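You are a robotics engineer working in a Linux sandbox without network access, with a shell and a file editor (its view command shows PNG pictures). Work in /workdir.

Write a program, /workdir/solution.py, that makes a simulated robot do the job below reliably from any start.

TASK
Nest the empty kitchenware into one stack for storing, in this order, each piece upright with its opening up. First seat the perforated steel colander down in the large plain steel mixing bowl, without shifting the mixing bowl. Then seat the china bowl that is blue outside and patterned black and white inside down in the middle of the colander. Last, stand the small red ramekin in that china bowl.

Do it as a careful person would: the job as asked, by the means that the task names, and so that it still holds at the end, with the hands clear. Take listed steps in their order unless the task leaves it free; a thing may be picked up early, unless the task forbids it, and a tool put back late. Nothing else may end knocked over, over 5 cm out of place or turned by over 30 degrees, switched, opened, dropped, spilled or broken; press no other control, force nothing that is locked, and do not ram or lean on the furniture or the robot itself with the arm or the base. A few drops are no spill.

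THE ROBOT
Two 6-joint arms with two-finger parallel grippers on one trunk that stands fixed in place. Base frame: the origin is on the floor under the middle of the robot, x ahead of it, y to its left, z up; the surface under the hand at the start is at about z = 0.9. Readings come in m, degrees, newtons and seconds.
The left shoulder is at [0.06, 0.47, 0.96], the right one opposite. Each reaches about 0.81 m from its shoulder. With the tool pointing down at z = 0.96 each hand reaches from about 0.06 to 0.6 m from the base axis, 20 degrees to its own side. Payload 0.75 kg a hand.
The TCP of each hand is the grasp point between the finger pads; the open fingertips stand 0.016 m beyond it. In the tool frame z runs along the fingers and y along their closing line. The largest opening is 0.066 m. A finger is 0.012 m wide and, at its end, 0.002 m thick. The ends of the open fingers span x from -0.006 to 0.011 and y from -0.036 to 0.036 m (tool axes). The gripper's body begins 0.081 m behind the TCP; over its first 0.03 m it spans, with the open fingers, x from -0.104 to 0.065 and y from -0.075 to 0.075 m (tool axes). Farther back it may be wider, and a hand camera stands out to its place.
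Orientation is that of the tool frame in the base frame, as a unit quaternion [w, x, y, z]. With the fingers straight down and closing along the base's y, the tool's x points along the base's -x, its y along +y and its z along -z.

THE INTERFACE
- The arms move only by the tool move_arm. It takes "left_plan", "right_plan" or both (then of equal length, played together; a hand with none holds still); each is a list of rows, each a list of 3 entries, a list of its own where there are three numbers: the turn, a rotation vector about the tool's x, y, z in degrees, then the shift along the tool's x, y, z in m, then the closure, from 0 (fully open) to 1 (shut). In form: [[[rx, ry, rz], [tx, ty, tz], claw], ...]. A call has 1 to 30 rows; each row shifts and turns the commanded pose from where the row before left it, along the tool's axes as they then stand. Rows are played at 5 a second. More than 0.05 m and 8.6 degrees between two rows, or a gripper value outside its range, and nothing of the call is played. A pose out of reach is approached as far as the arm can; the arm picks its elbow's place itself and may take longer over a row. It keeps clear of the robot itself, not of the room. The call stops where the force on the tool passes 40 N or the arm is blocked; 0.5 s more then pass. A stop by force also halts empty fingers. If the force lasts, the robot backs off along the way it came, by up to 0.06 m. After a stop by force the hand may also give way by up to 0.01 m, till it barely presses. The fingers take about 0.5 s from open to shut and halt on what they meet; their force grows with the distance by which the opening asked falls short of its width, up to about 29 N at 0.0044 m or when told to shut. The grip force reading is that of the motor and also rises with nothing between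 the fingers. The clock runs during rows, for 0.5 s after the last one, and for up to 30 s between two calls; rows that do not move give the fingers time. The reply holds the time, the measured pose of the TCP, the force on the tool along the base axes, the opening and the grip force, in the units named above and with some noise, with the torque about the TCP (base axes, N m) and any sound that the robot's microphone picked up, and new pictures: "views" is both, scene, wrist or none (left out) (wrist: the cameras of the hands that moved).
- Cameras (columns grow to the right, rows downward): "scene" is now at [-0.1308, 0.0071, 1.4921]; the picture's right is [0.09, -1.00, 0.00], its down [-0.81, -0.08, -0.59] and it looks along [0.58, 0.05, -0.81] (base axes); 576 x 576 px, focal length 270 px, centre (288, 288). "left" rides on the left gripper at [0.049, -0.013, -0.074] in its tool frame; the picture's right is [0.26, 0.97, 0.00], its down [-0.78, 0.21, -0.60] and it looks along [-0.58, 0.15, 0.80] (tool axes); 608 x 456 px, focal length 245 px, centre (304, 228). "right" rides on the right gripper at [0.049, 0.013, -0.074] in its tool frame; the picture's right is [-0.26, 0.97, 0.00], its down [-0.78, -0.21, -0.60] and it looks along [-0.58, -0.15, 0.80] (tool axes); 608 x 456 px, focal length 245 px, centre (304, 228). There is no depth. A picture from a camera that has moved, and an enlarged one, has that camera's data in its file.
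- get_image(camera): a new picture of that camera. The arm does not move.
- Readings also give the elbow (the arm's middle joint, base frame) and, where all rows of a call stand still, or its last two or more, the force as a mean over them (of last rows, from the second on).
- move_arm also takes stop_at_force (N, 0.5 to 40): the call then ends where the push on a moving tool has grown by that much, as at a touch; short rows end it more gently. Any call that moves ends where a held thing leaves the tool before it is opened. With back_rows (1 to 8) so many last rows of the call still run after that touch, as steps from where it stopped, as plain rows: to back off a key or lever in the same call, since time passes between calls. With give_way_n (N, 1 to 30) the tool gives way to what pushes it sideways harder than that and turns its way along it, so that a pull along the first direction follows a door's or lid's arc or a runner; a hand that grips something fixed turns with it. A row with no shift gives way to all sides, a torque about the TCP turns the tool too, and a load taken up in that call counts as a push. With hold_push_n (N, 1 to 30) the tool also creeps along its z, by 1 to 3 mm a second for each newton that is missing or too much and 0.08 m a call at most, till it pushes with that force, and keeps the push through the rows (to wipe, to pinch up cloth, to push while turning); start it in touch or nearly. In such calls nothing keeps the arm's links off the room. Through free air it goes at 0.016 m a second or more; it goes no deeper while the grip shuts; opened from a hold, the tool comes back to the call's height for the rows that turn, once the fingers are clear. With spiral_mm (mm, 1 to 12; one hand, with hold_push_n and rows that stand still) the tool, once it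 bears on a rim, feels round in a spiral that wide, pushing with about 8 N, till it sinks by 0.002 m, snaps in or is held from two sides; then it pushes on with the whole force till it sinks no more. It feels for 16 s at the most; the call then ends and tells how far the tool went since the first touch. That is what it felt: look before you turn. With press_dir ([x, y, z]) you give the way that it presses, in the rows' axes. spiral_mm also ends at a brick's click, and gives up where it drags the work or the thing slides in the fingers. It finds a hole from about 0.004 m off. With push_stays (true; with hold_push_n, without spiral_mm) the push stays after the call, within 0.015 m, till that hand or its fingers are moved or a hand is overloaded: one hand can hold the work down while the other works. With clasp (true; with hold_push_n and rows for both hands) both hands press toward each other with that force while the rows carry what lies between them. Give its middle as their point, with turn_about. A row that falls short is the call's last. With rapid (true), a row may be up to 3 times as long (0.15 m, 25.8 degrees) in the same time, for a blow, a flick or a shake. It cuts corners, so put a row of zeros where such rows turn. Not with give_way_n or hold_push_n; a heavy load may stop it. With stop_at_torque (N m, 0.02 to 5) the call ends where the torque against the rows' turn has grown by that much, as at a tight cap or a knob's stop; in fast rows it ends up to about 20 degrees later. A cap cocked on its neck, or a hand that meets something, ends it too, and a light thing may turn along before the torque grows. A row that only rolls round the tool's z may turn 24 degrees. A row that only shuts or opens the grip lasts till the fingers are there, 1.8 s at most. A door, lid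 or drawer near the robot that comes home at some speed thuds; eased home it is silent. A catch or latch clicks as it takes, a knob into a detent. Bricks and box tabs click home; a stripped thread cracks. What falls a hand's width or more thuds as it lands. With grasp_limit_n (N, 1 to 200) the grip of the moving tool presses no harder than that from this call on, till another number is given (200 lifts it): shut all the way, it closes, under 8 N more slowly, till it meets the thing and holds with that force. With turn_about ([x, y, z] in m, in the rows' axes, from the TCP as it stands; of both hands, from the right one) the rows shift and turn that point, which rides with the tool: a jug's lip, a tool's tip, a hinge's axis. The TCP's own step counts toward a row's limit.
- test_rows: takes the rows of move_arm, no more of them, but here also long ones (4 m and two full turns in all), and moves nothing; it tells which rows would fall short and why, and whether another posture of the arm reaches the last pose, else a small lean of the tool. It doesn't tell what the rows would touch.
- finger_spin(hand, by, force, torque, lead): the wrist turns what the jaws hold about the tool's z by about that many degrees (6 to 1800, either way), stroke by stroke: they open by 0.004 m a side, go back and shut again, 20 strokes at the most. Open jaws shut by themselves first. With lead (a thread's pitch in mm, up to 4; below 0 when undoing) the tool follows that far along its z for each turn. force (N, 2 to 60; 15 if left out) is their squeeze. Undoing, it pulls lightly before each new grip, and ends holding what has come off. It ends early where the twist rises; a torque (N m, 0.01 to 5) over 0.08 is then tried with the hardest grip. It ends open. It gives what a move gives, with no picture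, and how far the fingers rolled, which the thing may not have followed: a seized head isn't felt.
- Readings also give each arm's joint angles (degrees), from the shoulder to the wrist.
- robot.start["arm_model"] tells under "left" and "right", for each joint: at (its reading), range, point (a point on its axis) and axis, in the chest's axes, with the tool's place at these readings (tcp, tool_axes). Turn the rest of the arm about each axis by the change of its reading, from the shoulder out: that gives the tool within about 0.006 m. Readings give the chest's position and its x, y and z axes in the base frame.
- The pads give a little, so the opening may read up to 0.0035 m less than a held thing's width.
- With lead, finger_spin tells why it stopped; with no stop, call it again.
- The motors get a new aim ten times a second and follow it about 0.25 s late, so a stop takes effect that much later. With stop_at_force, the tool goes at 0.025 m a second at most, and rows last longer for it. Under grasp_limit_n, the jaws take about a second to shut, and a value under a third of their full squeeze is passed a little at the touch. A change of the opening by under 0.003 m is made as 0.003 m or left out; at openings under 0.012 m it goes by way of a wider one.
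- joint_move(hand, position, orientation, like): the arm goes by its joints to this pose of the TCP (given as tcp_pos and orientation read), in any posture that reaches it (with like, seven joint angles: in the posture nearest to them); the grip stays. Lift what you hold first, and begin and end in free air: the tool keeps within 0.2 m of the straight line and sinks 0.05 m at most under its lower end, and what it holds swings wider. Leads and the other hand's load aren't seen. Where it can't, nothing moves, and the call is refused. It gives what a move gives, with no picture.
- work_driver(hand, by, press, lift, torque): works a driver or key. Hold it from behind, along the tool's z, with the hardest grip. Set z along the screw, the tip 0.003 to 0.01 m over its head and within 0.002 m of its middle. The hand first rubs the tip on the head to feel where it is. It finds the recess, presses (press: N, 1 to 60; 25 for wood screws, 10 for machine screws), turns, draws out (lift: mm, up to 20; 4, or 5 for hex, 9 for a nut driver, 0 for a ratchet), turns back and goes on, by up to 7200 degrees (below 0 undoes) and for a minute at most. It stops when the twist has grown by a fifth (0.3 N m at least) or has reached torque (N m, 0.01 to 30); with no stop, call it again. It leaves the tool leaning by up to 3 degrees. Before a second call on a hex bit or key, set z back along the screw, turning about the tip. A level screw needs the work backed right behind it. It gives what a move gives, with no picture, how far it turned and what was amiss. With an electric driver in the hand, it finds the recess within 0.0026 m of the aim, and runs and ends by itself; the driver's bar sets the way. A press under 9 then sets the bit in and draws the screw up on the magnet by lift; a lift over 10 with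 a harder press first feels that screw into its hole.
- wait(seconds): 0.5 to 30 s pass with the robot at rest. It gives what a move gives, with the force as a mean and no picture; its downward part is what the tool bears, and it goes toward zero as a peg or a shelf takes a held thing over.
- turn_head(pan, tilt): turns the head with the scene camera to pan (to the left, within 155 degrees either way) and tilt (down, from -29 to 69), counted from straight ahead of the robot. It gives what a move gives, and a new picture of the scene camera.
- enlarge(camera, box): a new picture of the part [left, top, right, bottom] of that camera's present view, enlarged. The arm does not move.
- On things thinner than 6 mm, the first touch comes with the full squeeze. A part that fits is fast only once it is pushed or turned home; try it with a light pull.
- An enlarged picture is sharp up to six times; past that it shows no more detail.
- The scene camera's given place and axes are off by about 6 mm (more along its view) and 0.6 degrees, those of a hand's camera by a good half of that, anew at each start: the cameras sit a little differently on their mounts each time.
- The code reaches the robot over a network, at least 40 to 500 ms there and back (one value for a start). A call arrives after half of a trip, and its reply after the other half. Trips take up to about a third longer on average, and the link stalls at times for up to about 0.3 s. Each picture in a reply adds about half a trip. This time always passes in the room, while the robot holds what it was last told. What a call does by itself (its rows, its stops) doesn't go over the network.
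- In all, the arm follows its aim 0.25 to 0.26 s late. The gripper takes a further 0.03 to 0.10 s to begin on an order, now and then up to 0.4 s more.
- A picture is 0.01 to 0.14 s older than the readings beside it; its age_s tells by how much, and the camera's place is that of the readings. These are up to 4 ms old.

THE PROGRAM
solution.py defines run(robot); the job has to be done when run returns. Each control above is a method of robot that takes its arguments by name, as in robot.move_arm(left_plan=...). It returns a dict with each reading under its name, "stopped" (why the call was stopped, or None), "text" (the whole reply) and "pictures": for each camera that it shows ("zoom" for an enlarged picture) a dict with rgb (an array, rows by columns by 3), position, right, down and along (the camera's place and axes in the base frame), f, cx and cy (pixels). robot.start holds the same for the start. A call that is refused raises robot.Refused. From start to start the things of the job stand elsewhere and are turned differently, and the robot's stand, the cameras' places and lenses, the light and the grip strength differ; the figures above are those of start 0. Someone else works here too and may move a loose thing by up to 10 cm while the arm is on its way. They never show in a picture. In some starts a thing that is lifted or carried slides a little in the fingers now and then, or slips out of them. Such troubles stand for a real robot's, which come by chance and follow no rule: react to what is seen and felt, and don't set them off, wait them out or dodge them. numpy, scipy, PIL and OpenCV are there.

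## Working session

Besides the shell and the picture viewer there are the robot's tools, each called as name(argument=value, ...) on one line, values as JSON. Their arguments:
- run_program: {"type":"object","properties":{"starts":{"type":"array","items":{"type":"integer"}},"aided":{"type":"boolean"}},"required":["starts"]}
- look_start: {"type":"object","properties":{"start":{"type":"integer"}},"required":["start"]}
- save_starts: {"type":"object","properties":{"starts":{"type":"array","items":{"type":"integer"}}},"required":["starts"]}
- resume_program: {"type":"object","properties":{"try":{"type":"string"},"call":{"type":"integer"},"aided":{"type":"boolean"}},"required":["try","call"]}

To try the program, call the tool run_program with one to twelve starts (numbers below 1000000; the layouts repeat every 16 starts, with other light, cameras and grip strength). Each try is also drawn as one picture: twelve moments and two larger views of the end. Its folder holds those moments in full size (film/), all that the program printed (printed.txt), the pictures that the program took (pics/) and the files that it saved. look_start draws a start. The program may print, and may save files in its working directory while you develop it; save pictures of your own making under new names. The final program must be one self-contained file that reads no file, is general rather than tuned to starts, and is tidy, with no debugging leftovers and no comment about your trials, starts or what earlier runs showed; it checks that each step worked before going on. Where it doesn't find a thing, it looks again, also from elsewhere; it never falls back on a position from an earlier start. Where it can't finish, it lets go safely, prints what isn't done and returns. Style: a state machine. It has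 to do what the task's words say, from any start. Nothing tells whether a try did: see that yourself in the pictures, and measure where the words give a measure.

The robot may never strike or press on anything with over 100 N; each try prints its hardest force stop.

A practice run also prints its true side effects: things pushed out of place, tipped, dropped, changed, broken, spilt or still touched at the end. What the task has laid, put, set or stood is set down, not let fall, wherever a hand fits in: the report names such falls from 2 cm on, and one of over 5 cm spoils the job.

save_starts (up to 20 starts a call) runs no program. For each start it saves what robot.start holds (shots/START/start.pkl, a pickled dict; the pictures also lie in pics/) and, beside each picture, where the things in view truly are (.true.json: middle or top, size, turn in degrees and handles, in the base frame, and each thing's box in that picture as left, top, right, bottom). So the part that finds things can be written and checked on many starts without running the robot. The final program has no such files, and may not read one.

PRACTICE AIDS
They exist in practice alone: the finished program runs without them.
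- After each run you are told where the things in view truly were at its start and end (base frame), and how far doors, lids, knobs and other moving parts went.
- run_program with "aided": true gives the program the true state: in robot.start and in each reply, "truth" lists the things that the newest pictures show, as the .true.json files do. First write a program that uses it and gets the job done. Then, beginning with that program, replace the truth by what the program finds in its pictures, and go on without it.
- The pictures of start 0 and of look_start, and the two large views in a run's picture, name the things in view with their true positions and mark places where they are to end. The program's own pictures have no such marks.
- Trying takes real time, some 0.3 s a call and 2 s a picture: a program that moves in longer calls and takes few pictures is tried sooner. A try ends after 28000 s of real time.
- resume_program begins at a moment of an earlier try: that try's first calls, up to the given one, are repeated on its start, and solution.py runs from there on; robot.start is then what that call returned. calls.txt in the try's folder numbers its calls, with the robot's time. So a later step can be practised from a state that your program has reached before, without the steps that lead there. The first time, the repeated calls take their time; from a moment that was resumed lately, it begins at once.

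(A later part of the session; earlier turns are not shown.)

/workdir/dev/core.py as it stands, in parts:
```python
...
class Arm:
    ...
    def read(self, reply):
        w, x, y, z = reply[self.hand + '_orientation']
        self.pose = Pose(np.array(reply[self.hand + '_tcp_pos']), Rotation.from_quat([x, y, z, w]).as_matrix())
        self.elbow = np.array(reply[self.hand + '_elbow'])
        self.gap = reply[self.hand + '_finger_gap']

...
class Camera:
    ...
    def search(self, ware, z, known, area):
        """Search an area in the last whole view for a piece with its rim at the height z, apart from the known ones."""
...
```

View /workdir/runs/039_start12/film.png

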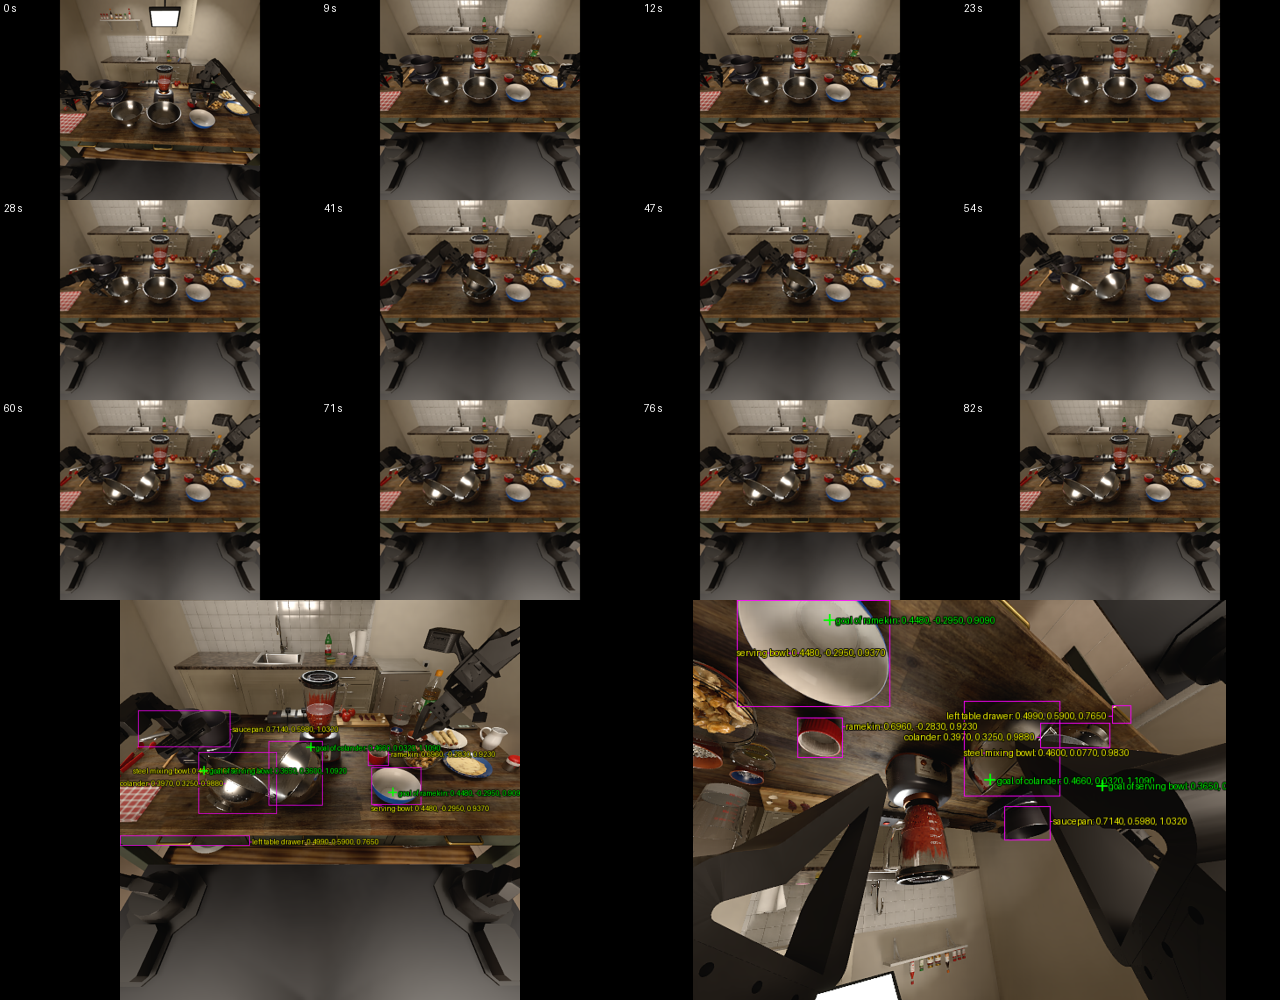

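```bash
cd /workdir; cat runs/039_start308/dev.txt | cut -c1-220
```

```text
== survey mixing bowl t=0.0
   #2 fit mix s s=0.68 move=[-11.8  -3.2  11.1] axis=[-0.   0.4] err=[-6.8 -5.6 11.6] true=[370.  62. 962.] tilt 0
      speckle 0.015
      speckle 0.013
   #3 fit mix s s=0.65 move=[-11.5  -1.4  10.9] axis=[-0.   0.4] err=[-6.6 -5.6 11.4] true=[370.  62. 962.] tilt 0
== locate colander t=1.1
   #5 fit col s s=0.73 move=[ 2.1 -1.3 -3.2] axis=[-0.2  0. ] err=[ 8.2 -0.3 -2.7] true=[424. 349. 962.] tilt 0
      speckle 0.137
      speckle 0.043
      find_handles 6 0.76
== locate_stack colander t=3.7
   #7 fit mix s s=0.67 move=[-0.4 -0.   0.4] axis=[0.1 0. ] err=[ 3.9 -0.9  0.9] true=[370.  62. 962.] tilt 0
      plan_pinch left 101 [r 111 d 26 [14. -0.]] gap 0.046 cost 15.4
== sight_stack colander t=5.9
   #8 r t=10.5 p=[ 228.5 -182.6 1293.4] lag=[-2.2 -1.3 -2.2] F=8 gap=65.9 over=-19 
   #9 fit mix r s=0.72 move=[-15.7   0.2  -5.1] axis=[-1.4  1.9] err=[-10.3  -2.8  -4.6] true=[370.  62. 962.] tilt 0
   #10 fit mix r s=0.78 move=[-15.2  -0.2  -4.7] axis=[-0.7  1.3] err=[-10.5  -2.6  -4.2] true=[370.  62. 962.] tilt 0
== approach colander t=10.5
   #11 l t=13.4 p=[ 402.6  472.5 1087.7] lag=[-0.2  0.2  3.9] F=8 gap=46.1 over=-102 
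== close_in colander t=13.4
   #12 fit col l s=0.73 move=[ -7.7   8.5 -34.2] axis=[-0.7 -5.8] err=[ -2.7  12.2 -33.4] true=[424. 349. 962.] tilt 0
colander: it is not where it was
== recover colander t=13.4
   #13 l t=15.9 p=[ 399.3  481.1 1127.6] lag=[-1.4 -0.6 -1. ] F=19 gap=46.1 over=-71 
   #14 l t=17.1 p=[ 398.7  481.6 1144.7] lag=[-1.8 -0.3 -1.8] F=19 gap=46.1 over=-60 
   #15 l t=18.7 p=[ 303.5  470.3 1160. ] lag=[3.4 0.3 0.1] F=15 gap=46.1 over=-43 
   #16 r t=21.7 p=[ 296.6 -469.6 1163.9] lag=[-3.5  0.4  4. ] F=9 gap=65.9 over=-43 
== locate colander t=21.7
   #18 fit col s s=0.52 move=[-18.2  -5.6   6.4] axis=[-2.9 -1.7] err=[ -65.1 -291.6   16.5] true=[424. 349. 962.] tilt 0
      speckle 0.015
      speckle 0.015
      find_handles 22 0.16
   #20 fit col s s=0.73 move=[ 2.1 -1.2 -3.3] axis=[-0.2  0. ] err=[ 8.3 -0.3 -2.8] true=[424. 349. 962.] tilt 0
      speckle 0.137
      speckle 0.047
      find_handles 6 0.75
== locate_stack colander t=24.4
   #22 fit mix s s=0.67 move=[ 0.  -0.   0.4] axis=[0. 0.] err=[ 3.9 -0.9  0.9] true=[370.  62. 962.] tilt 0
      plan_pinch left 101 [r 111 d 26 [14. -0.]] gap 0.046 cost 15.4
== sight_stack colander t=26.7
   #23 r t=31.4 p=[ 228.9 -182.2 1293.7] lag=[-1.8 -0.9 -1.9] F=25 gap=65.9 over=-19 
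   #24 fit mix r s=0.73 move=[-15.9   0.1  -5.3] axis=[-1.4  1.8] err=[-10.4  -2.8  -4.7] true=[370.  62. 962.] tilt 0
   #25 fit mix r s=0.78 move=[-15.4  -0.4  -4.7] axis=[-0.7  1.4] err=[-10.7  -2.9  -4.2] true=[370.  62. 962.] tilt 0
== approach colander t=31.4
   #26 l t=34.2 p=[ 403.   472.2 1087.5] lag=[ 0.2 -0.1  3.7] F=8 gap=46.1 over=-102 
== close_in colander t=34.2
   #27 fit col l s=0.74 move=[ -7.2   8.8 -34.4] axis=[-0.7 -5.6] err=[ -2.1  12.2 -33.6] true=[424. 349. 962.] tilt 0
colander: it is not where it was
== recover colander t=34.2
   #28 l t=36.8 p=[ 399.   481.4 1127.6] lag=[-1.6 -0.2 -1. ] F=19 gap=46.1 over=-71 
   #29 l t=38.0 p=[ 398.8  481.4 1145.2] lag=[-2.  -0.1 -1.1] F=20 gap=46.1 over=-61 
   #30 l t=39.5 p=[ 303.6  469.8 1157. ] lag=[ 3.5 -0.2 -2.9] F=17 gap=46.1 over=-43 
   #31 r t=42.6 p=[ 297.2 -469.7 1163.5] lag=[-2.9  0.3  3.6] F=8 gap=65.9 over=-43 
== locate colander t=42.6
   #33 fit col s s=0.51 move=[-16.1  -4.7   4.5] axis=[-3.1 -1.3] err=[ -62.8 -291.3   14.6] true=[424. 349. 962.] tilt 0
      speckle 0.016
      speckle 0.015
      find_handles 130 0.16
   #35 fit col s s=0.74 move=[ 2.1 -1.3 -3.3] axis=[-0.2  0. ] err=[ 8.3 -0.3 -2.8] true=[424. 349. 962.] tilt 0
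      speckle 0.130
      speckle 0.045
      find_handles 6 0.75
== locate_stack colander t=45.3
   #37 fit mix s s=0.67 move=[-0.  -0.   0.4] axis=[0. 0.] err=[ 3.9 -1.   0.9] true=[370.  62. 962.] tilt 0
      plan_pinch left 101 [r 111 d 26 [14. -0.]] gap 0.046 cost 15.4
== sight_stack colander t=47.6
   #38 r t=52.3 p=[ 228.2 -180.2 1293.7] lag=[-2.5  1.1 -1.9] F=26 gap=65.9 over=-19 
   #39 fit mix r s=0.73 move=[-15.5  -0.2  -5.4] axis=[-1.3  1.8] err=[-10.1  -3.1  -4.8] true=[370.  62. 962.] tilt 0
   #40 fit mix r s=0.77 move=[-15.   -0.5  -4.8] axis=[-0.6  1.4] err=[-10.4  -2.9  -4.3] true=[370.  62. 962.] tilt 0
== approach colander t=52.3
   #41 l t=55.1 p=[ 401.7  472.2 1087. ] lag=[-1.1 -0.1  3.2] F=9 gap=46.1 over=-102 
== close_in colander t=55.1
   #42 fit col l s=0.72 move=[ -7.5   8.7 -33.8] axis=[-0.7 -5.8] err=[ -2.5  12.3 -33. ] true=[424. 349. 962.] tilt 0
colander: it is not where it was
== recover colander t=55.1
   #43 l t=57.6 p=[ 399.4  481.  1127.7] lag=[-1.1 -0.5 -1. ] F=20 gap=46.1 over=-71 
   #44 l t=58.8 p=[ 398.   481.4 1145.2] lag=[-1.4  0.  -0.7] F=20 gap=46.1 over=-61 
   #45 l t=60.5 p=[ 304.3  470.1 1157.8] lag=[ 4.2  0.1 -2.1] F=15 gap=46.1 over=-43 
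   #46 r t=63.5 p=[ 298.2 -468.5 1163.7] lag=[-1.9  1.5  3.8] F=6 gap=65.9 over=-43 
== locate colander t=63.5
   #48 fit col s s=0.52 move=[-18.4  -5.5   6.7] axis=[-2.9 -1.8] err=[ -65.3 -291.5   16.8] true=[424. 349. 962.] tilt 0
      speckle 0.017
      speckle 0.014
      find_handles 130 0.15
   #50 fit col s s=0.73 move=[ 2.  -1.3 -3.2] axis=[-0.2  0. ] err=[ 8.1 -0.4 -2.7] true=[424. 349. 962.] tilt 0
      speckle 0.131
      speckle 0.043
      find_handles 7 0.75
== locate_stack colander t=66.1
   #52 fit mix s s=0.67 move=[0.1 0.  0.3] axis=[0. 0.] err=[ 4.  -0.9  0.8] true=[370.  62. 962.] tilt 0
      plan_pinch left 126 [r 111 d 26 [14. -0.]] gap 0.046 cost 19.6
== sight_stack colander t=68.4
   #53 r t=73.1 p=[ 228.7 -180.8 1292.9] lag=[-2.1  0.5 -2.7] F=26 gap=65.9 over=-19 
   #54 fit mix r s=0.72 move=[-15.5  -0.4  -5. ] axis=[-1.1  1.9] err=[-10.2  -3.3  -4.4] true=[370.  62. 962.] tilt 0
   #55 fit mix r s=0.77 move=[-15.   -0.5  -4.6] axis=[-0.6  1.3] err=[-10.3  -2.9  -4. ] true=[370.  62. 962.] tilt 0
== approach colander t=73.1
   #56 l t=76.5 p=[ 353.2  450.1 1082.9] lag=[ 1.2  0.4 -0.9] F=11 gap=46.1 over=-125 
== close_in colander t=76.5
   #57 fit col l s=0.65 move=[ -4.8   9.1 -29.9] axis=[-1.1 -6.3] err=[  0.7  13.3 -29. ] true=[424. 349. 962.] tilt 0
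   #58 l t=79.3 p=[ 355.4  445.1 1006.6] lag=[ 0.8 -0.7  4.3] F=8 gap=46.1 over=-186 
   #59 l t=80.9 p=[357.3 445.5 993.1] lag=[ 0.9 -0.7  3.8] F=8 gap=46.1 over=-192 
== grasp colander t=80.9
   #60 l t=82.7 p=[357.  444.9 992.4] lag=[ 0.6 -1.3  3.1] F=6 gap=3.6 over=-192 
== lift colander t=82.7
   #61 l t=86.1 p=[ 354.6  449.2 1145.3] lag=[-2.7  1.6 -4.7] F=21 gap=4.1 over=-83 
   #62 fit col l s=0.73 move=[ 5.7 -1.1 -2.4] axis=[-0.6 -1.8] err=[  7.    2.3 -31.8] true=[ 420.  358. 1121.] tilt 6
== carry colander t=86.1
      plan_seating side 0 tip 6 foot [ 0.   0.  17.7] now [ 53.3 300.2 129.4] grip [r 116 d 24 [14. -2.]] read [r 116 d 54 [14. -2.]]
   #63 l t=88.6 p=[ 356.2  308.3 1145.8] lag=[-2.4  2.1 -5.8] F=20 gap=4.1 over=-96 
   #64 l t=91.1 p=[ 310.3  169.2 1148.2] lag=[ 6.7 16.4 -3.4] F=6 gap=0.0 over=-68 stopped in row 7 (left hand): the held thing left the tool; the commanded pose is now the measured one
   #65 l t=92.7 p=[ 310.3  169.2 1148.1] lag=[ 0.   0.  -0.1] F=5 gap=0.0 over=-75 
LOST 0.132 began 0.164 stopped 0.017 bowl was [374.   61.1] ('mix', [0.376, 0.126, 0.983], 47) ('col', [0.376, 0.182, 0.996], 6)
colander: lost on purpose
== recover colander t=92.7
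   #67 l t=94.7 p=[ 310.   169.  1148.1] lag=[-0.3 -0.2 -0.1] F=2 gap=22.0 over=-75 
   #68 l t=96.3 p=[ 308.   173.5 1161.8] lag=[-0.4  0.9 -1.9] F=18 gap=22.0 over=-65 
   #69 l t=98.1 p=[ 308.2  173.6 1162. ] lag=[-0.2  1.  -1.7] F=5 gap=34.0 over=-65 
   #70 l t=100.7 p=[ 302.6  470.2 1156.8] lag=[ 2.5  0.2 -3.1] F=10 gap=34.0 over=-43 
   #71 r t=103.7 p=[ 295.9 -468.6 1163.4] lag=[-4.2  1.4  3.5] F=8 gap=65.9 over=-43 
== locate colander t=103.7
   #73 fit col s s=0.09 FAIL move=[  1.7 -14.   -3. ] axis=[2.8 2.8] err=[  -5.4 -138.   -26.9] true=[378. 182. 996.] tilt 7
   #73 fit col s s=0.21 FAIL move=[-29.4  59.3  22.1] axis=[-10.5 -20.1] err=[-21.9 -39.6   3.2] true=[378. 182. 996.] tilt 7
   #75 fit mix s s=0.08 FAIL move=[-2.7 -9.6  0. ] axis=[1.1 0.4] err=[ -7.8 -75.9 -20.5] true=[378. 127. 983.] tilt 47
   #76 fit col s s=0.40 FAIL move=[ 2.   2.1 10.3] axis=[8.8 0.7] err=[-16.6 -14.5  17.5] true=[378. 182. 996.] tilt 7
   #77 fit col s s=0.26 FAIL move=[ 9.5 -2.1 20.6] axis=[8.6 0.2] err=[ 186.1 -298.2   27.8] true=[378. 182. 996.] tilt 7
   #78 fit col s s=0.43 FAIL move=[-13.  -32.2 -44.1] axis=[7.7 9.7] err=[ 64.6  26.4 -36.1] true=[378. 182. 996.] tilt 7
   #80 fit col s s=0.34 FAIL move=[29.   0.5 -8.2] axis=[ 3.8 -1. ] err=[ 291.9 -695.4  -41.6] true=[378. 182. 996.] tilt 7
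   #81 fit col s s=0.27 FAIL move=[  5.7 -24.9  -7.7] axis=[-0.2 -1.8] err=[ 472.9 -780.   -41.2] true=[378. 182. 996.] tilt 7
   #82 fit col s s=0.28 FAIL move=[-3.1  1.7 -4.5] axis=[-2.6  3.4] err=[256.8 426.  -37.8] true=[378. 182. 996.] tilt 7
   #83 fit col s s=0.34 FAIL move=[ -9.7 -10.6  -5.9] axis=[ 0.2 -3. ] err=[ 247.1 -804.3  -39.3] true=[378. 182. 996.] tilt 7
   #85 fit col s s=0.34 FAIL move=[-8.3  9.  12.8] axis=[5.7 2.3] err=[ 247.5 -695.5  -20.4] true=[378. 182. 996.] tilt 7
   #86 fit col s s=0.36 FAIL move=[-3.5 -8.  -5. ] axis=[ 1.5 -3. ] err=[ 241.8 -796.7  -38.3] true=[378. 182. 996.] tilt 7
   #87 fit col s s=0.30 FAIL move=[ -1.8 -16.2  -3.4] axis=[ 0.6 -1.9] err=[ 454.5 -776.   -36.9] true=[378. 182. 996.] tilt 7
   #89 fit col s s=0.39 FAIL move=[10.8 -1.7  3.1] axis=[ 2.1 -1.2] err=[280.6 397.6 -30.4] true=[378. 182. 996.] tilt 7
   #90 fit col s s=0.65 move=[-29.5 -15.9  19.9] axis=[6.2 2. ] err=[ 25.7   4.9 -13.2] true=[378. 182. 996.] tilt 7
      speckle 0.367
      speckle 0.091
      find_handles 0 0.69
== locate_stack colander t=116.1
   #92 fit mix s s=0.08 FAIL move=[  0.6 -10.7  -0.5] axis=[ 0.5 -0.2] err=[ -3.9 -76.3 -21. ] true=[378. 127. 983.] tilt 47
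The stack is not where it was.
   #94 fit mix s s=0.19 FAIL move=[0.7 4.9 5.6] axis=[0.6 1.9] err=[ 111.1 -253.1  -14.9] true=[378. 127. 983.] tilt 47
   #96 fit mix s s=0.11 FAIL move=[-2.4 -0.5  2.1] axis=[-1.  0.] err=[   4.8 -206.4  -18.4] true=[378. 127. 983.] tilt 47
   #98 fit mix s s=0.15 FAIL move=[ 0.5 -1.3 -0.1] axis=[ 0.9 -2.8] err=[-159.5 -134.1  -20.5] true=[378. 127. 983.] tilt 47
   #99 fit mix s s=0.19 FAIL move=[-1.4 -7.5 -1.8] axis=[1.5 0.1] err=[ 148.  -253.6  -22.2] true=[378. 127. 983.] tilt 47
      plan_pinch left 104 [r 111 d 26 [14. -0.]] gap 0.046 cost 15.3
== approach colander t=124.5
   #100 l t=128.6 p=[ 403.8  321.4 1085.9] lag=[0.2 0.6 2.1] F=11 gap=46.1 over=-118 
== close_in colander t=128.6
   #101 fit col l s=0.73 move=[-40.1 -12.8 -14.3] axis=[ 1.7 -1.9] err=[ 14.3   3.1 -47.8] true=[378. 182. 996.] tilt 7
colander: it is not where it was
== recover colander t=128.6
   #102 l t=131.1 p=[ 399.7  331.4 1125. ] lag=[-1.5  1.1 -3.6] F=17 gap=46.1 over=-90 
   #103 l t=132.3 p=[ 399.2  331.9 1143.8] lag=[-2.2  1.  -0.9] F=20 gap=46.1 over=-79 
   #104 l t=134.3 p=[ 302.9  470.1 1156.4] lag=[ 2.8  0.1 -3.5] F=15 gap=46.1 over=-43 
== locate colander t=134.3
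   #106 fit col s s=0.09 FAIL move=[ -1.2 -13.1  -2.4] axis=[2.3 3.7] err=[  -7.7 -138.   -26.2] true=[378. 182. 996.] tilt 7
   #106 fit col s s=0.18 FAIL move=[ 4.5 48.5 25.8] axis=[  6.3 -20. ] err=[ -6.4 -50.6   6.1] true=[378. 182. 996.] tilt 7
   #108 fit mix s s=0.09 FAIL move=[ -3.  -10.5  -0.2] axis=[1.  0.1] err=[ -8.1 -76.5 -20.7] true=[378. 127. 983.] tilt 47
   #109 fit col s s=0.40 FAIL move=[16.   7.2  5.6] axis=[7.1 3.1] err=[ -5.7 -12.1  12.7] true=[378. 182. 996.] tilt 7
   #110 fit col s s=0.27 FAIL move=[  0.6 -18.7  32.4] axis=[ 5.8 -1.6] err=[ 155.4 -312.8   39.2] true=[378. 182. 996.] tilt 7
   #111 fit col s s=0.20 FAIL move=[ -7.1 -24.5  10. ] axis=[1.2 2. ] err=[ 182.5 -242.5   16.6] true=[378. 182. 996.] tilt 7
   #113 fit col s s=0.33 FAIL move=[-11.4 -14.2  -1.2] axis=[ 0.5 -1.2] err=[ 240.  -804.9  -34.6] true=[378. 182. 996.] tilt 7
   #114 fit col s s=0.33 FAIL move=[-1.1 15.3 -0.4] axis=[-0.1 -3. ] err=[ 266.1 -678.4  -33.8] true=[378. 182. 996.] tilt 7
   #115 fit col s s=0.29 FAIL move=[  3.  -18.6  -6.7] axis=[-0.1 -2. ] err=[ 470.1 -778.4  -40.2] true=[378. 182. 996.] tilt 7
   #116 fit col s s=0.29 FAIL move=[ 17.9 -14.1   4.1] axis=[3.1 3.5] err=[276.5 410.1 -29.2] true=[378. 182. 996.] tilt 7
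   #118 fit col s s=0.34 FAIL move=[ -7.7 -13.6  -1.9] axis=[ 1.7 -0.3] err=[ 237.4 -805.3  -35.4] true=[378. 182. 996.] tilt 7
   #119 fit col s s=0.31 FAIL move=[ 3.9 -4.  -1.2] axis=[ 0.  -2.8] err=[ 260.9 -682.9  -34.6] true=[378. 182. 996.] tilt 7
   #120 fit col s s=0.30 FAIL move=[ -6.9 -16.5  -3.4] axis=[ 0.6 -2. ] err=[ 454.5 -776.2  -36.8] true=[378. 182. 996.] tilt 7
   #122 fit col s s=0.39 FAIL move=[11.4 -1.5  2.7] axis=[ 1.9 -1. ] err=[281.3 397.6 -30.8] true=[378. 182. 996.] tilt 7
   #123 fit col s s=0.66 move=[-29.7 -16.   20.1] axis=[6.2 2. ] err=[ 25.5   4.8 -13. ] true=[378. 182. 996.] tilt 7
      speckle 0.366
      speckle 0.087
      find_handles 0 0.73
== locate_stack colander t=146.7
   #125 fit mix s s=0.09 FAIL move=[ -2.2 -10.2  -0.3] axis=[1.1 0.3] err=[ -7.4 -76.4 -20.8] true=[378. 127. 983.] tilt 47
The stack is not where it was.
   #127 fit mix s s=0.14 FAIL move=[ 4.4 -5.6 -8.7] axis=[0.8 0.6] err=[  84.6 -197.2  -29.2] true=[378. 127. 983.] tilt 47
   #128 fit mix s s=0.17 FAIL move=[16.2  2.2 14.9] axis=[-0.5 -1.1] err=[-137.2  -47.5   -5.6] true=[378. 127. 983.] tilt 47
   #130 fit mix s s=0.18 FAIL move=[18.4 -8.8 -2. ] axis=[0.2 0.2] err=[-140.9  -65.   -22.5] true=[378. 127. 983.] tilt 47
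   #131 fit mix s s=0.20 FAIL move=[ 9.   3.9 31.8] axis=[-0.6  2.3] err=[ 155.7 -259.5   11.4] true=[378. 127. 983.] tilt 47
   #133 fit mix s s=0.15 FAIL move=[-0.4  2.7  0.7] axis=[ 2.5 -1.3] err=[-157.1 -131.8  -19.7] true=[378. 127. 983.] tilt 47
      plan_pinch left 79 [r 111 d 26 [14. -0.]] gap 0.046 cost 15.5
== approach colander t=155.6
   #134 l t=159.5 p=[ 459.6  323.9 1087.9] lag=[0.3 2.  4.1] F=10 gap=46.1 over=-62 
== close_in colander t=159.5
   #135 fit col l s=0.75 move=[-44.8 -17.9 -16.5] axis=[ 2.9 -2.2] err=[  8.2  -1.7 -49.9] true=[378. 182. 996.] tilt 7
colander: it is not where it was
== recover colander t=159.5
   #136 l t=162.0 p=[ 459.7  331.9 1127.3] lag=[-1.2  0.3 -1.3] F=26 gap=46.1 over=-34 
   #137 l t=163.2 p=[ 460.3  334.7 1144.7] lag=[-1.   1.1 -2. ] F=28 gap=46.1 over=-23 
   #138 l t=165.4 p=[ 304.4  470.9 1156. ] lag=[ 4.3  0.9 -3.9] F=15 gap=46.1 over=-43 
Not done: nesting the colander, the china bowl, the ramekin.
 END mixing bowl [0.378, 0.127, 0.983] tilt 47 [0.847, 1.119]
 END colander [0.378, 0.182, 0.996] tilt 7 [0.913, 1.079]
 END china bowl [0.34, -0.226, 0.937] tilt 0 [0.9, 0.975]
 END ramekin [0.579, -0.126, 0.923] tilt 0 [0.9, 0.946]
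```

```bash
cd /workdir; cat > dev/t60.py <<'E'
import glob,re,numpy as np
rows=[]
for f in sorted(glob.glob('runs/*/dev.txt')):
    L=open(f).read().split('\n')
    for i,l in enumerate(L[:-2]):
        if l.startswith('== close_in'):
            m=re.search(r'fit (\w+) (\w) s=([\d.]+) (FAIL )?move=\[([^\]]*)\] axis=\[([^\]]*)\]',L[i+1])
            if m:
                mv=np.array(m[5].split(),float); ax=np.array(m[6].split(),float)
                rows.append((f.split('/')[1],m[1],m[2],float(m[3]),bool(m[4]),mv,ax,'not where' in L[i+2]))
print(len(rows))
for w in ('col','chi','ram'):
    R=[r for r in rows if r[1]==w and not r[4]]
    lv=np.array([np.hypot(*r[5][:2]) for r in R]); z=np.array([r[5][2] for r in R]); t=np.array([np.hypot(*r[6]) for r in R])
    print(w,len(R),'level',np.percentile(lv,[50,90,97,100]).round(),'z',np.percentile(z,[0,3,10,50,90,97,100]).round(),'tilt',np.percentile(t,[50,90,97,100]).round(1))
for r in rows:
    if r[7] or r[4] or np.linalg.norm(r[5])>28: print(r)
E
python3 dev/t60.py; cat dev/p2_vision.py
```

```text
514
col 198 level [12. 22. 31. 48.] z [-34. -24. -16.  -7.  -0.   4.  28.] tilt [ 3.2  6.   7.4 16.1]
chi 149 level [11. 22. 43. 69.] z [-13. -12.  -9.   1.  15.  19.  23.] tilt [2.6 4.7 5.2 5.7]
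ram 124 level [ 9. 16. 20. 60.] z [-12.  -8.  -5.   0.   6.   8.  12.] tilt [2.2 5.8 6.6 7.7]
('006_start0', 'chi', 'r', 0.68, False, array([-58.6, -17.8,   2.5]), array([ 3.5, -2.4]), True)
('006_start7', 'col', 'l', 0.14, True, array([-5. ,  4.1,  0.9]), array([-0.2,  0.3]), True)
('007_start10', 'col', 'l', 0.32, True, array([-15.4,  44.7,  15.6]), array([ 4.4, -1.5]), True)
('007_start10', 'col', 'r', 0.23, True, array([ -5.2, -18.9,   4.2]), array([ 0.7, -2.2]), True)
('007_start13', 'chi', 'r', 0.33, True, array([-15. ,   4.9,  -9.6]), array([-1. ,  1.4]), True)
('007_start15', 'col', 'r', 0.26, True, array([ 1.7, -2. , -5.8]), array([ 2.3, -3.4]), True)
('007_start15', 'col', 'r', 0.26, True, array([ 1.7, -4.7, -9.1]), array([ 2.8, -2.4]), True)
('007_start15', 'col', 'r', 0.24, True, array([  0.4,  -4.1, -10.5]), array([ 1.2, -2.9]), True)
('007_start15', 'col', 'r', 0.25, True, array([ 1.7, -2.9, -8.7]), array([ 2.6, -2.8]), True)
('007_start15', 'col', 'r', 0.23, True, array([  2. ,  -3.9, -10.9]), array([ 2.6, -2.6]), True)
('007_start15', 'col', 'r', 0.24, True, array([  3.3,  -4.4, -10.3]), array([ 3.1, -2.6]), True)
('007_start15', 'col', 'r', 0.22, True, array([-8.2,  0.8, -8.8]), array([ 0.8, -1.6]), True)
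('007_start4', 'col', 'l', 0.16, True, array([28.7,  1.7, -0.2]), array([ 1.3, -0.2]), True)
('007_start5', 'col', 'l', 0.79, False, array([ 18.3,  21. , -13.5]), array([-1.7,  1.8]), False)
('007_start9', 'col', 'r', 0.23, True, array([-4.9,  4.3,  3. ]), array([-0.7,  0.3]), True)
('007_start9', 'chi', 'r', 0.46, True, array([-19.4,   8.3,  10.7]), array([0.4, 2.3]), True)
('009_start17', 'col', 'l', 0.31, True, array([ -6.1, -13.8, -13.2]), array([3.6, 6.3]), True)
('009_start17', 'col', 'l', 0.29, True, array([ -6.1,  -9.9, -13.9]), array([2.4, 6.4]), True)
('009_start17', 'col', 'l', 0.33, True, array([  2.6, -15.9, -15.7]), array([3.4, 4.1]), True)
('009_start17', 'col', 'l', 0.25, True, array([ -3.5,   1. , -27.2]), array([5.1, 2.2]), True)
('009_start25', 'ram', 'r', 0.76, False, array([ 22.4, -42.6,  11.6]), array([ 0.1, -1.9]), True)
('010_start17', 'chi', 'r', 0.25, True, array([ 7.2,  7.6, -1.4]), array([0.3, 0.3]), True)
('010_start19', 'col', 'l', 0.43, True, array([44.5, 17.3, 10. ]), array([ 2.5, -1.1]), True)
('010_start22', 'chi', 'r', 0.21, True, array([ 4.3, 16.2, -7. ]), array([0.2, 2.8]), True)
('010_start22', 'chi', 'r', 0.98, False, array([-16.5, -20.9,  16.1]), array([1.3, 3.2]), False)
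('010_start22', 'chi', 'r', 0.98, False, array([-16.4, -19.5,  15.4]), array([1.3, 3.4]), False)
('010_start22', 'chi', 'r', 0.99, False, array([-27.2, -16.2,  11.5]), array([1.8, 0.8]), False)
('010_start22', 'chi', 'r', 0.99, False, array([-23.2, -18.2,   6.3]), array([ 1.3, -0.1]), False)
('010_start22', 'chi', 'r', 0.99, False, array([-27.5,  -4.2,   4.4]), array([2.3, 2.1]), False)
('010_start4', 'col', 'l', 0.65, False, array([  1.3,  23.9, -23.2]), array([-0.5, -6.1]), False)
('010_start46', 'chi', 'r', 0.13, True, array([24.1,  1. , -6.9]), array([-1.7,  0.1]), True)
('011_start2', 'ram', 'r', 0.68, False, array([-11.7, -59.3,  -1.7]), array([-0.1,  0.2]), True)
('011_start29', 'ram', 'r', 0.38, True, array([  3.4, -31.4,  28.7]), array([3.2, 5.3]), True)
('011_start39', 'col', 'l', 0.45, True, array([-1.5, -6.5, -4.3]), array([1.4, 0.3]), True)
('011_start39', 'col', 'l', 0.45, True, array([-1.6, -6.7, -5.3]), array([1.1, 0.2]), True)
('011_start39', 'col', 'l', 0.45, True, array([-1.5, -6.6, -4.6]), array([1.3, 0.3]), True)
('011_start39', 'col', 'l', 0.46, True, array([-1.6, -6.6, -5.8]), array([1.2, 0. ]), True)
('011_start39', 'col', 'l', 0.43, True, array([-1.3, -6.6, -5.2]), array([0.7, 0.1]), True)
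('011_start39', 'col', 'l', 0.44, True, array([-1.6, -6.4, -4.5]), array([1.2, 0.4]), True)
('011_start39', 'col', 'l', 0.44, True, array([-1.4, -6.7, -4.8]), array([1.1, 0.2]), True)
('012_start100', 'col', 'l', 0.57, False, array([ -1.2,  12.3, -26.5]), array([-1.6, -3.1]), False)
('012_start110', 'col', 'l', 0.46, True, array([ -4.2, -14.1,  -9.2]), array([ 1.2, -4.8]), True)
('015_start100', 'ram', 'r', 0.98, False, array([ 23.9, -24. ,   0.1]), array([-1.5, -0.6]), False)
('015_start102', 'ram', 'r', 0.21, True, array([ -7.7, -28.1,  -6.3]), array([0.7, 0. ]), True)
('018_start1001', 'chi', 'r', 0.97, False, array([44.2, 29.5,  8.9]), array([-3.2, -0.4]), True)
('021_start1000', 'chi', 'r', 1.0, False, array([-23.4, -53.5,  -5.2]), array([0.4, 3.9]), True)
('021_start110', 'col', 'l', 0.45, True, array([ -2.4, -13.5,  -1.7]), array([-2.3, -0.7]), True)
('022_start204', 'chi', 'r', 0.78, False, array([-18. ,  37.4,   3.6]), array([0.1, 0.9]), True)
('022_start205', 'chi', 'r', 0.22, True, array([  1.3,  24.1, -12.5]), array([1.4, 5. ]), True)
('022_start207', 'chi', 'r', 0.1, True, array([-6.7, 11.7, -1.4]), array([0.5, 0.3]), True)
('022_start210', 'chi', 'r', 0.94, False, array([ 17.6, -40.7,   2.2]), array([-0.2,  0.2]), True)
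('022_start211', 'chi', 'r', 0.73, False, array([-19.7,  11.5,  21.3]), array([ 0.9, -4. ]), False)
('022_start211', 'chi', 'r', 0.75, False, array([-20.2,   9.2,  20.6]), array([ 0.9, -3.9]), False)
('023_start205', 'chi', 'r', 0.22, True, array([  1.3,  24.1, -12.5]), array([1.4, 5. ]), True)
('024_start205', 'chi', 'r', 0.22, True, array([  1.3,  24.1, -12.5]), array([1.4, 5. ]), True)
('025_start212', 'col', 'l', 0.5, False, array([-13.2,   8.7, -26.3]), array([ 3.6, -4.2]), False)
('025_start215', 'chi', 'r', 1.0, False, array([ 21.7, -65.8,  -2.9]), array([-1.,  2.]), True)
('025_start216', 'ram', 'r', 0.17, True, array([-38.7,  -0.4,   1.7]), array([0.7, 0.2]), True)
('025_start217', 'ram', 'r', 0.49, True, array([-52.6,   9.8, -13.6]), array([1.7, 0. ]), True)
('028_start3', 'col', 'l', 0.62, False, array([-20. ,  21.4,  -4.7]), array([0.1, 4.1]), False)
('028_start4', 'col', 'l', 0.65, False, array([  1.2,  23.6, -22.9]), array([-0.3, -6.1]), False)
('028_start4', 'col', 'l', 0.63, False, array([-10.1,  22.9, -20.7]), array([ 0.1, -2.8]), False)
('028_start5', 'col', 'l', 0.69, False, array([29.2, 12. , -6.9]), array([-1.8,  3. ]), False)
('028_start7', 'col', 'l', 0.12, True, array([13.1, 30.2,  9.3]), array([-0. , -0.8]), True)
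('028_start9', 'col', 'l', 0.49, False, array([-42.8,   6.1,  27.5]), array([-4. , -1.4]), True)
('029_start10', 'col', 'l', 0.46, True, array([25.3, 36.7,  3.7]), array([ 1.9, -3.8]), True)
('029_start4', 'col', 'l', 0.64, False, array([  1.1,  23.8, -23.4]), array([-0.5, -6. ]), False)
('029_start5', 'col', 'l', 0.69, False, array([29.1, 12. , -6.7]), array([-1.4,  3.4]), False)
('031_start5', 'col', 'l', 0.69, False, array([29.1, 12. , -6.7]), array([-1.4,  3.4]), False)
('032_start5', 'col', 'l', 0.69, False, array([29.1, 12. , -6.7]), array([-1.4,  3.4]), False)
('032_start5', 'col', 'l', 0.16, True, array([ 13.8,   2.2, -12.2]), array([ 2.1, -2.9]), True)
('032_start5', 'col', 'l', 0.71, False, array([28.1, 17.2, -7.1]), array([-2.6,  2.1]), False)
('037_start4', 'col', 'l', 0.64, False, array([  1.1,  23.8, -23.4]), array([-0.5, -6. ]), False)
('039_start15', 'col', 'l', 0.18, True, array([33.1, -6.2, 14.6]), array([ 1.7, -0.6]), True)
('039_start308', 'col', 'l', 0.73, False, array([ -7.7,   8.5, -34.2]), array([-0.7, -5.8]), True)
('039_start308', 'col', 'l', 0.74, False, array([ -7.2,   8.8, -34.4]), array([-0.7, -5.6]), True)
('039_start308', 'col', 'l', 0.72, False, array([ -7.5,   8.7, -33.8]), array([-0.7, -5.8]), True)
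('039_start308', 'col', 'l', 0.65, False, array([ -4.8,   9.1, -29.9]), array([-1.1, -6.3]), False)
('039_start308', 'col', 'l', 0.73, False, array([-40.1, -12.8, -14.3]), array([ 1.7, -1.9]), True)
('039_start308', 'col', 'l', 0.75, False, array([-44.8, -17.9, -16.5]), array([ 2.9, -2.2]), True)
('039_start310', 'col', 'r', 0.75, False, array([ 10.3, -11. , -24.3]), array([-2.9,  5.3]), False)


# ---------------------------------------------------------------- pictures

def sample(image, pixels):
    """Values of an image at any array of pixel places; zero outside it."""
    flat = np.clip(np.nan_to_num(pixels), -9, 9999).astype(np.float32).reshape(-1, 2)
    count = len(flat)
    flat = np.pad(flat, ((0, -count % 512), (0, 0))).reshape(-1, 512, 2)
    values = cv2.remap(image, flat, None, cv2.INTER_LINEAR).reshape((-1,) + image.shape[2:])
    return values[:count].reshape(pixels.shape[:-1] + image.shape[2:])


class View:
    """A picture with its camera, its thinned edges and the part of it that nothing known hides."""

    def __init__(self, picture):
        self.rgb = np.asarray(picture['rgb'], np.float32)
        self.eye = np.array(picture['position'], float)
        self.axes = np.array([picture[key] for key in ('right', 'down', 'along')], float)
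        self.focal = float(picture['f'])
        self.middle = np.array([picture['cx'], picture['cy']], float) - 0.5
        self.free = np.ones(self.rgb.shape[:2], np.float32)
        self.fields = {}

    def move(self, motion):
        self.eye, self.axes = placed(motion, self.eye), self.axes @ motion.R.T

    def depth(self, points):
        return np.maximum((points - self.eye) @ self.axes[2], 1e-3)

    def pixel(self, points):
        return (points - self.eye) @ self.axes[:2].T * (self.focal / self.depth(points))[..., None] + self.middle

    def frames(self, points):
        """Whether all these points lie within the picture."""
        pixels = self.pixel(points)
        return bool(np.all((pixels > 0) & (pixels < self.free.shape[::-1])))

    def at_height(self, point, z):
        """Where the line of sight through a point meets a height."""
        return self.eye + (point - self.eye) * (z - self.eye[2]) / (point[2] - self.eye[2])

    def cover(self, points, margin):
        """The part of the picture behind the convex body with these corners, and margin (m) round it."""
        covered = np.zeros_like(self.free)
        points = points[self.depth(points) > 0.004]
        if len(points) > 2:
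            hull = cv2.convexHull(np.clip(self.pixel(points), -9999, 9999).astype(np.int32))
            cv2.fillConvexPoly(covered, hull, 1)
            cv2.polylines(covered, [hull], True, 1, 1 + int(2 * margin * self.focal / self.depth(points).max()))
        return covered

    def hide(self, covered):
        self.free, self.fields = self.free * (1 - covered), {}

    def past(self, ware, rim):
        """This view without what a piece hides."""
        view = copy(self)
        view.hide(self.cover(placed(rim_frame(rim, self.eye - rim.centre), ware_points(ware)), 0.002))
        return view

    def into(self, ware, rim):
        """This view without the near wall of a piece, for a look at what is in it."""
        frame, points = rim_frame(rim, self.eye - rim.centre), ware_points(ware)
        opening = rim.centre + (ware.radius - 0.005) * spokes(rim.axis, round_angles(72))
        view = copy(self)
        view.hide(self.cover(placed(frame, points[points[:, 0] > 0]), 0.002) * (1 - self.cover(opening, 0)))
        return view

    def edges(self, blur):
        """Thin edges, as their strength times the cosine and sine of twice their normal's angle."""
        if not self.fields:
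            image = cv2.GaussianBlur(np.log(self.rgb + 14), (0, 0), 1.0)
            gx = cv2.Sobel(image, cv2.CV_32F, 1, 0, scale=1 / 8)
            gy = cv2.Sobel(image, cv2.CV_32F, 0, 1, scale=1 / 8)
            field = cv2.GaussianBlur(np.dstack([dot(gx, gx) - dot(gy, gy), 2 * dot(gx, gy)]), (0, 0), 0.8)
            power = np.linalg.norm(field, axis=-1)
            angle = np.arctan2(field[..., 1], field[..., 0]) / 2
            step = np.dstack([np.cos(angle), np.sin(angle)])
            grid = np.dstack(np.meshgrid(np.arange(power.shape[1]), np.arange(power.shape[0])))
            crest = (power >= sample(power, grid + step)) & (power > sample(power, grid - step))
            floor = max(0.045 ** 2, 6 * np.median(power))
            self.fields[0] = (field * (crest * self.free / (power + floor))[..., None]).astype(np.float32)
        if blur not in self.fields:
            self.fields[blur] = cv2.GaussianBlur(self.fields[0], (0, 0), blur) * float(blur * np.sqrt(2 * np.pi))
        return self.fields[blur]

    def share_of(self, colour, points):
        """For each row of points, the share of those in free view that have this colour."""
        pixels = self.pixel(points)
        red, green, blue = np.moveaxis(sample(self.rgb, pixels) + 3, -1, 0)
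        if colour == 'blue':
            hit = (blue > 1.5 * red) & (blue > 1.15 * green)
        elif colour == 'red':
            hit = (red > 2.3 * green) & (red > 2.0 * blue)
        else:
            hit = (blue > 0.6 * red) & (blue < 1.3 * red) & (green > 25)
        seen = sample(self.free, pixels) > 0.5
        return (hit & seen).sum(-1) / np.maximum(seen.sum(-1), 0.3 * seen.shape[-1])


class Outline:
    """Rows of points with the direction of an edge through each, as a view would show them."""

    def __init__(self, view, points, tangents):
        self.view, self.points = view, points
        self.normals = unit(np.cross(tangents, points - view.eye))
        across = self.normals @ view.axes[:2].T
        self.metres = np.linalg.norm(across, axis=-1) * view.depth(points) / view.focal
        self.across = unit(across)
        self.pixels = view.pixel(points)
        self.seen = sample(view.free, self.pixels) > 0.5

    @classmethod
    def of_rims(cls, view, ware, centres, axes, count):
        """The rim edges of a piece, one row for each pose."""
        radial = np.tile(spokes(axes, round_angles(count)), (1, len(ware.rings), 1))
        radius, depth, outward, upward, share = np.repeat(np.array(ware.rings), count, 0).T[..., None]
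        axes = axes[:, None]
        points = centres[:, None] + radius * radial - depth * axes
        outline = cls(view, points, np.cross(axes, radial))
        outline.seen &= dot(outward * radial + upward * axes, unit(view.eye - points)) > share[:, 0]
        return outline

    def response(self, blur, offsets):
        """How much edge of the right direction lies so many pixels beside each point."""
        field = sample(self.view.edges(blur), self.pixels[:, :, None] + offsets[:, None] * self.across[:, :, None])
        x, y = self.across[..., :1], self.across[..., 1:]
        return np.clip(field[..., 0] * (x * x - y * y) + field[..., 1] * 2 * x * y, 0, None) * self.seen[..., None]

    def hits(self, blur):
        """For each row, how many of its points lie on edges."""
        return np.minimum(self.response(blur, np.zeros(1))[..., 0] / 0.8, 1).sum(1)


def support(outlines, blur, least=0.3):
    """For each row of the outlines, the share of it in view that lies on edges; least is the share due in view."""
    seen = np.concatenate([outline.seen for outline in outlines], 1)
    return sum(outline.hits(blur) for outline in outlines) / np.maximum(seen.sum(1), least * seen.shape[1])


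def fit_rim(views, ware, guess, shift, tilt, least=0.3, pivot=None, strict=False, tries=150):
    """The pose that lays a piece's rim best on the edges of these views, or None if it doesn't show.

    shift (m; one figure, or one for each axis) and tilt (degrees, about the pivot) tell how far off
    the guess may be; the fit is begun from so many tries within that. A strict fit asks for more of
    the rim: it is to tell whether the piece is there.
    """
    pivot = guess.centre if pivot is None else pivot
    spread = np.r_[np.broadcast_to(shift, 3), np.radians([tilt, tilt])]
    first, second = plane_axes(guess.axis)
    state = np.random.default_rng(0).normal(size=(tries, 5)) * spread
    state[0] = 0
    offsets = np.arange(-3.0, 4.0)

    def poses():
        lean = state[:, 3:4] * first + state[:, 4:] * second
        lift = np.outer(lean @ (pivot - guess.centre), guess.axis)
        return guess.centre + state[:, :3] + lift, unit(guess.axis + lean)

    for blur, rounds, count, keep in ((6, 3, 48, 0.7), (3, 4, 48, 0.4), (1.6, 5, 96, 0.3), (1.0, 5, 180, 0)):
        for _ in range(rounds):
            centres, axes = poses()
            stiffness, force = np.diag(spread ** -2), -(state / spread ** 2)[..., None]
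            for view in views:
                outline = Outline.of_rims(view, ware, centres, axes, count)
                pull = outline.response(blur, offsets * blur) ** 2 * np.exp(-offsets ** 2 / 6)
                total = pull.sum(-1) + 1e-9
                miss = pull @ offsets / total * blur * outline.metres
                weight = np.minimum(total, 1) / (blur * outline.metres + 1e-6) ** 2 * 24 / count
                lever = outline.points - (pivot + state[:, None, :3])
                rise = dot(outline.normals, axes[:, None])
                slopes = np.dstack([outline.normals, -rise * (lever @ first), -rise * (lever @ second)])
                weighted = (slopes * weight[..., None]).transpose(0, 2, 1)
                stiffness, force = stiffness + weighted @ slopes, force + weighted @ miss[..., None]
            state = state + np.linalg.solve(stiffness, force)[..., 0]
        scores = support([Outline.of_rims(view, ware, *poses(), count) for view in views], max(blur * 0.7, 1.2), least)
        order = np.argsort(0.004 * np.sum((state / spread) ** 2, 1) - scores)[:max(1, int(keep * len(state)))]
        state = state[order]
    centres, axes = poses()
    return judged(ware, Rim(centres[0], axes[0]), scores[order[0]], strict)


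def judged(ware, rim, score, strict):
    """The rim, if enough of it lies on edges; a steel one is partly lost in what it mirrors."""
    enough = (0.5 if ware.colour else 0.33) + 0.13 * strict
    return rim if score > enough else None


def colour_match(view, ware, centres, axis=UP):
    """How well places in a view show a piece's coloured wall (facing the camera) and its white inside."""
    toward = unit(np.cross(axis, np.cross(view.eye - centres, axis)))[:, None]
    angles = np.linspace(-1.1, 1.1, 9)[:, None]
    near = np.cos(angles) * toward + np.sin(angles) * np.cross(axis, toward)
    outside = [centres[:, None] + ware.radius_at(ware.height - depth) * near - depth * axis for depth in (0.012, 0.022)]
    inside = [centres[:, None] - part * ware.radius * near for part in (0.6, 0.8)]
    return view.share_of(ware.colour, np.concatenate(outside, 1)) * view.share_of('white', np.concatenate(inside, 1))


def likely_places(view, ware, z, area, count):
    """The places in an area where a view is most like an upright piece with its rim at the height z."""
    step = 0.005
    xs, ys = (np.arange(low, high, step) for low, high in area)
    centres = np.stack(np.meshgrid(xs, ys, [z], indexing='ij'), -1).reshape(-1, 3)
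    blur = float(np.clip(np.round(0.003 * view.focal / np.median(view.depth(centres)), 1), 1.2, 6))
    score = np.concatenate([support([Outline.of_rims(view, ware, part, UP[None], 40)], blur)
                            for part in np.array_split(centres, 1 + len(centres) // 4000)])
    if ware.colour:
        score = score * (0.3 + colour_match(view, ware, centres))
    places = []
    for _ in range(count):
        places.append(centres[score.argmax()])
        score[level_distance(centres, places[-1]) < 0.6 * ware.radius] = -1
    return places


def inner_pixels(view, ware, rim):
    """Places in a view all over a piece's opening."""
    radii = ware.radius * spokes(rim.axis, round_angles(24))
    return view.pixel(np.concatenate([rim.centre + part * radii for part in (0.15, 0.3, 0.45, 0.6, 0.75)]))


def looks_like_steel(view, ware, rim):
    """Steel mirrors the room, so it is not much brighter inside than the picture as a whole."""
    return np.median(sample(view.rgb, inner_pixels(view, ware, rim))) < 2.4 * np.median(view.rgb)


def speckle(view, ware, rim, size):
    """How strongly round spots of this size (m) stand out inside a piece."""
    scale = float(view.focal / view.depth(rim.centre))
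    image = cv2.GaussianBlur(np.log(view.rgb.mean(-1) + 14), (0, 0), size * scale)
    xx, yy, xy = (cv2.Sobel(image, cv2.CV_32F, *orders) for orders in ((2, 0), (0, 2), (1, 1)))
    spots = (np.abs(xx + yy) / 2 - np.hypot((xx - yy) / 2, xy)) * (size * scale) ** 2 / 4
    width, pixels = int(0.012 * scale) | 1, inner_pixels(view, ware, rim)
    strongest = sample(cv2.dilate(spots, np.ones((width, width))), pixels)
    return np.percentile(np.r_[0, strongest[sample(view.free, pixels) > 0.5]], 75)


def find_handles(view, ware, rim):
    """The bearing of a piece's pair of handles, and how well they show there."""
    angles = np.radians(np.arange(0.0, 180.0, 1.5))
    wires = placed(rim_frame(rim, heading(0)), np.array([handle_points(ware, angle) for angle in angles]))
    runs = np.gradient(wires.reshape(len(angles), 2, -1, 3), axis=2).reshape(wires.shape)
    score = support([Outline(view, wires, unit(runs))], 3.0)
    return angles[score.argmax()], score.max() - np.median(score)
```

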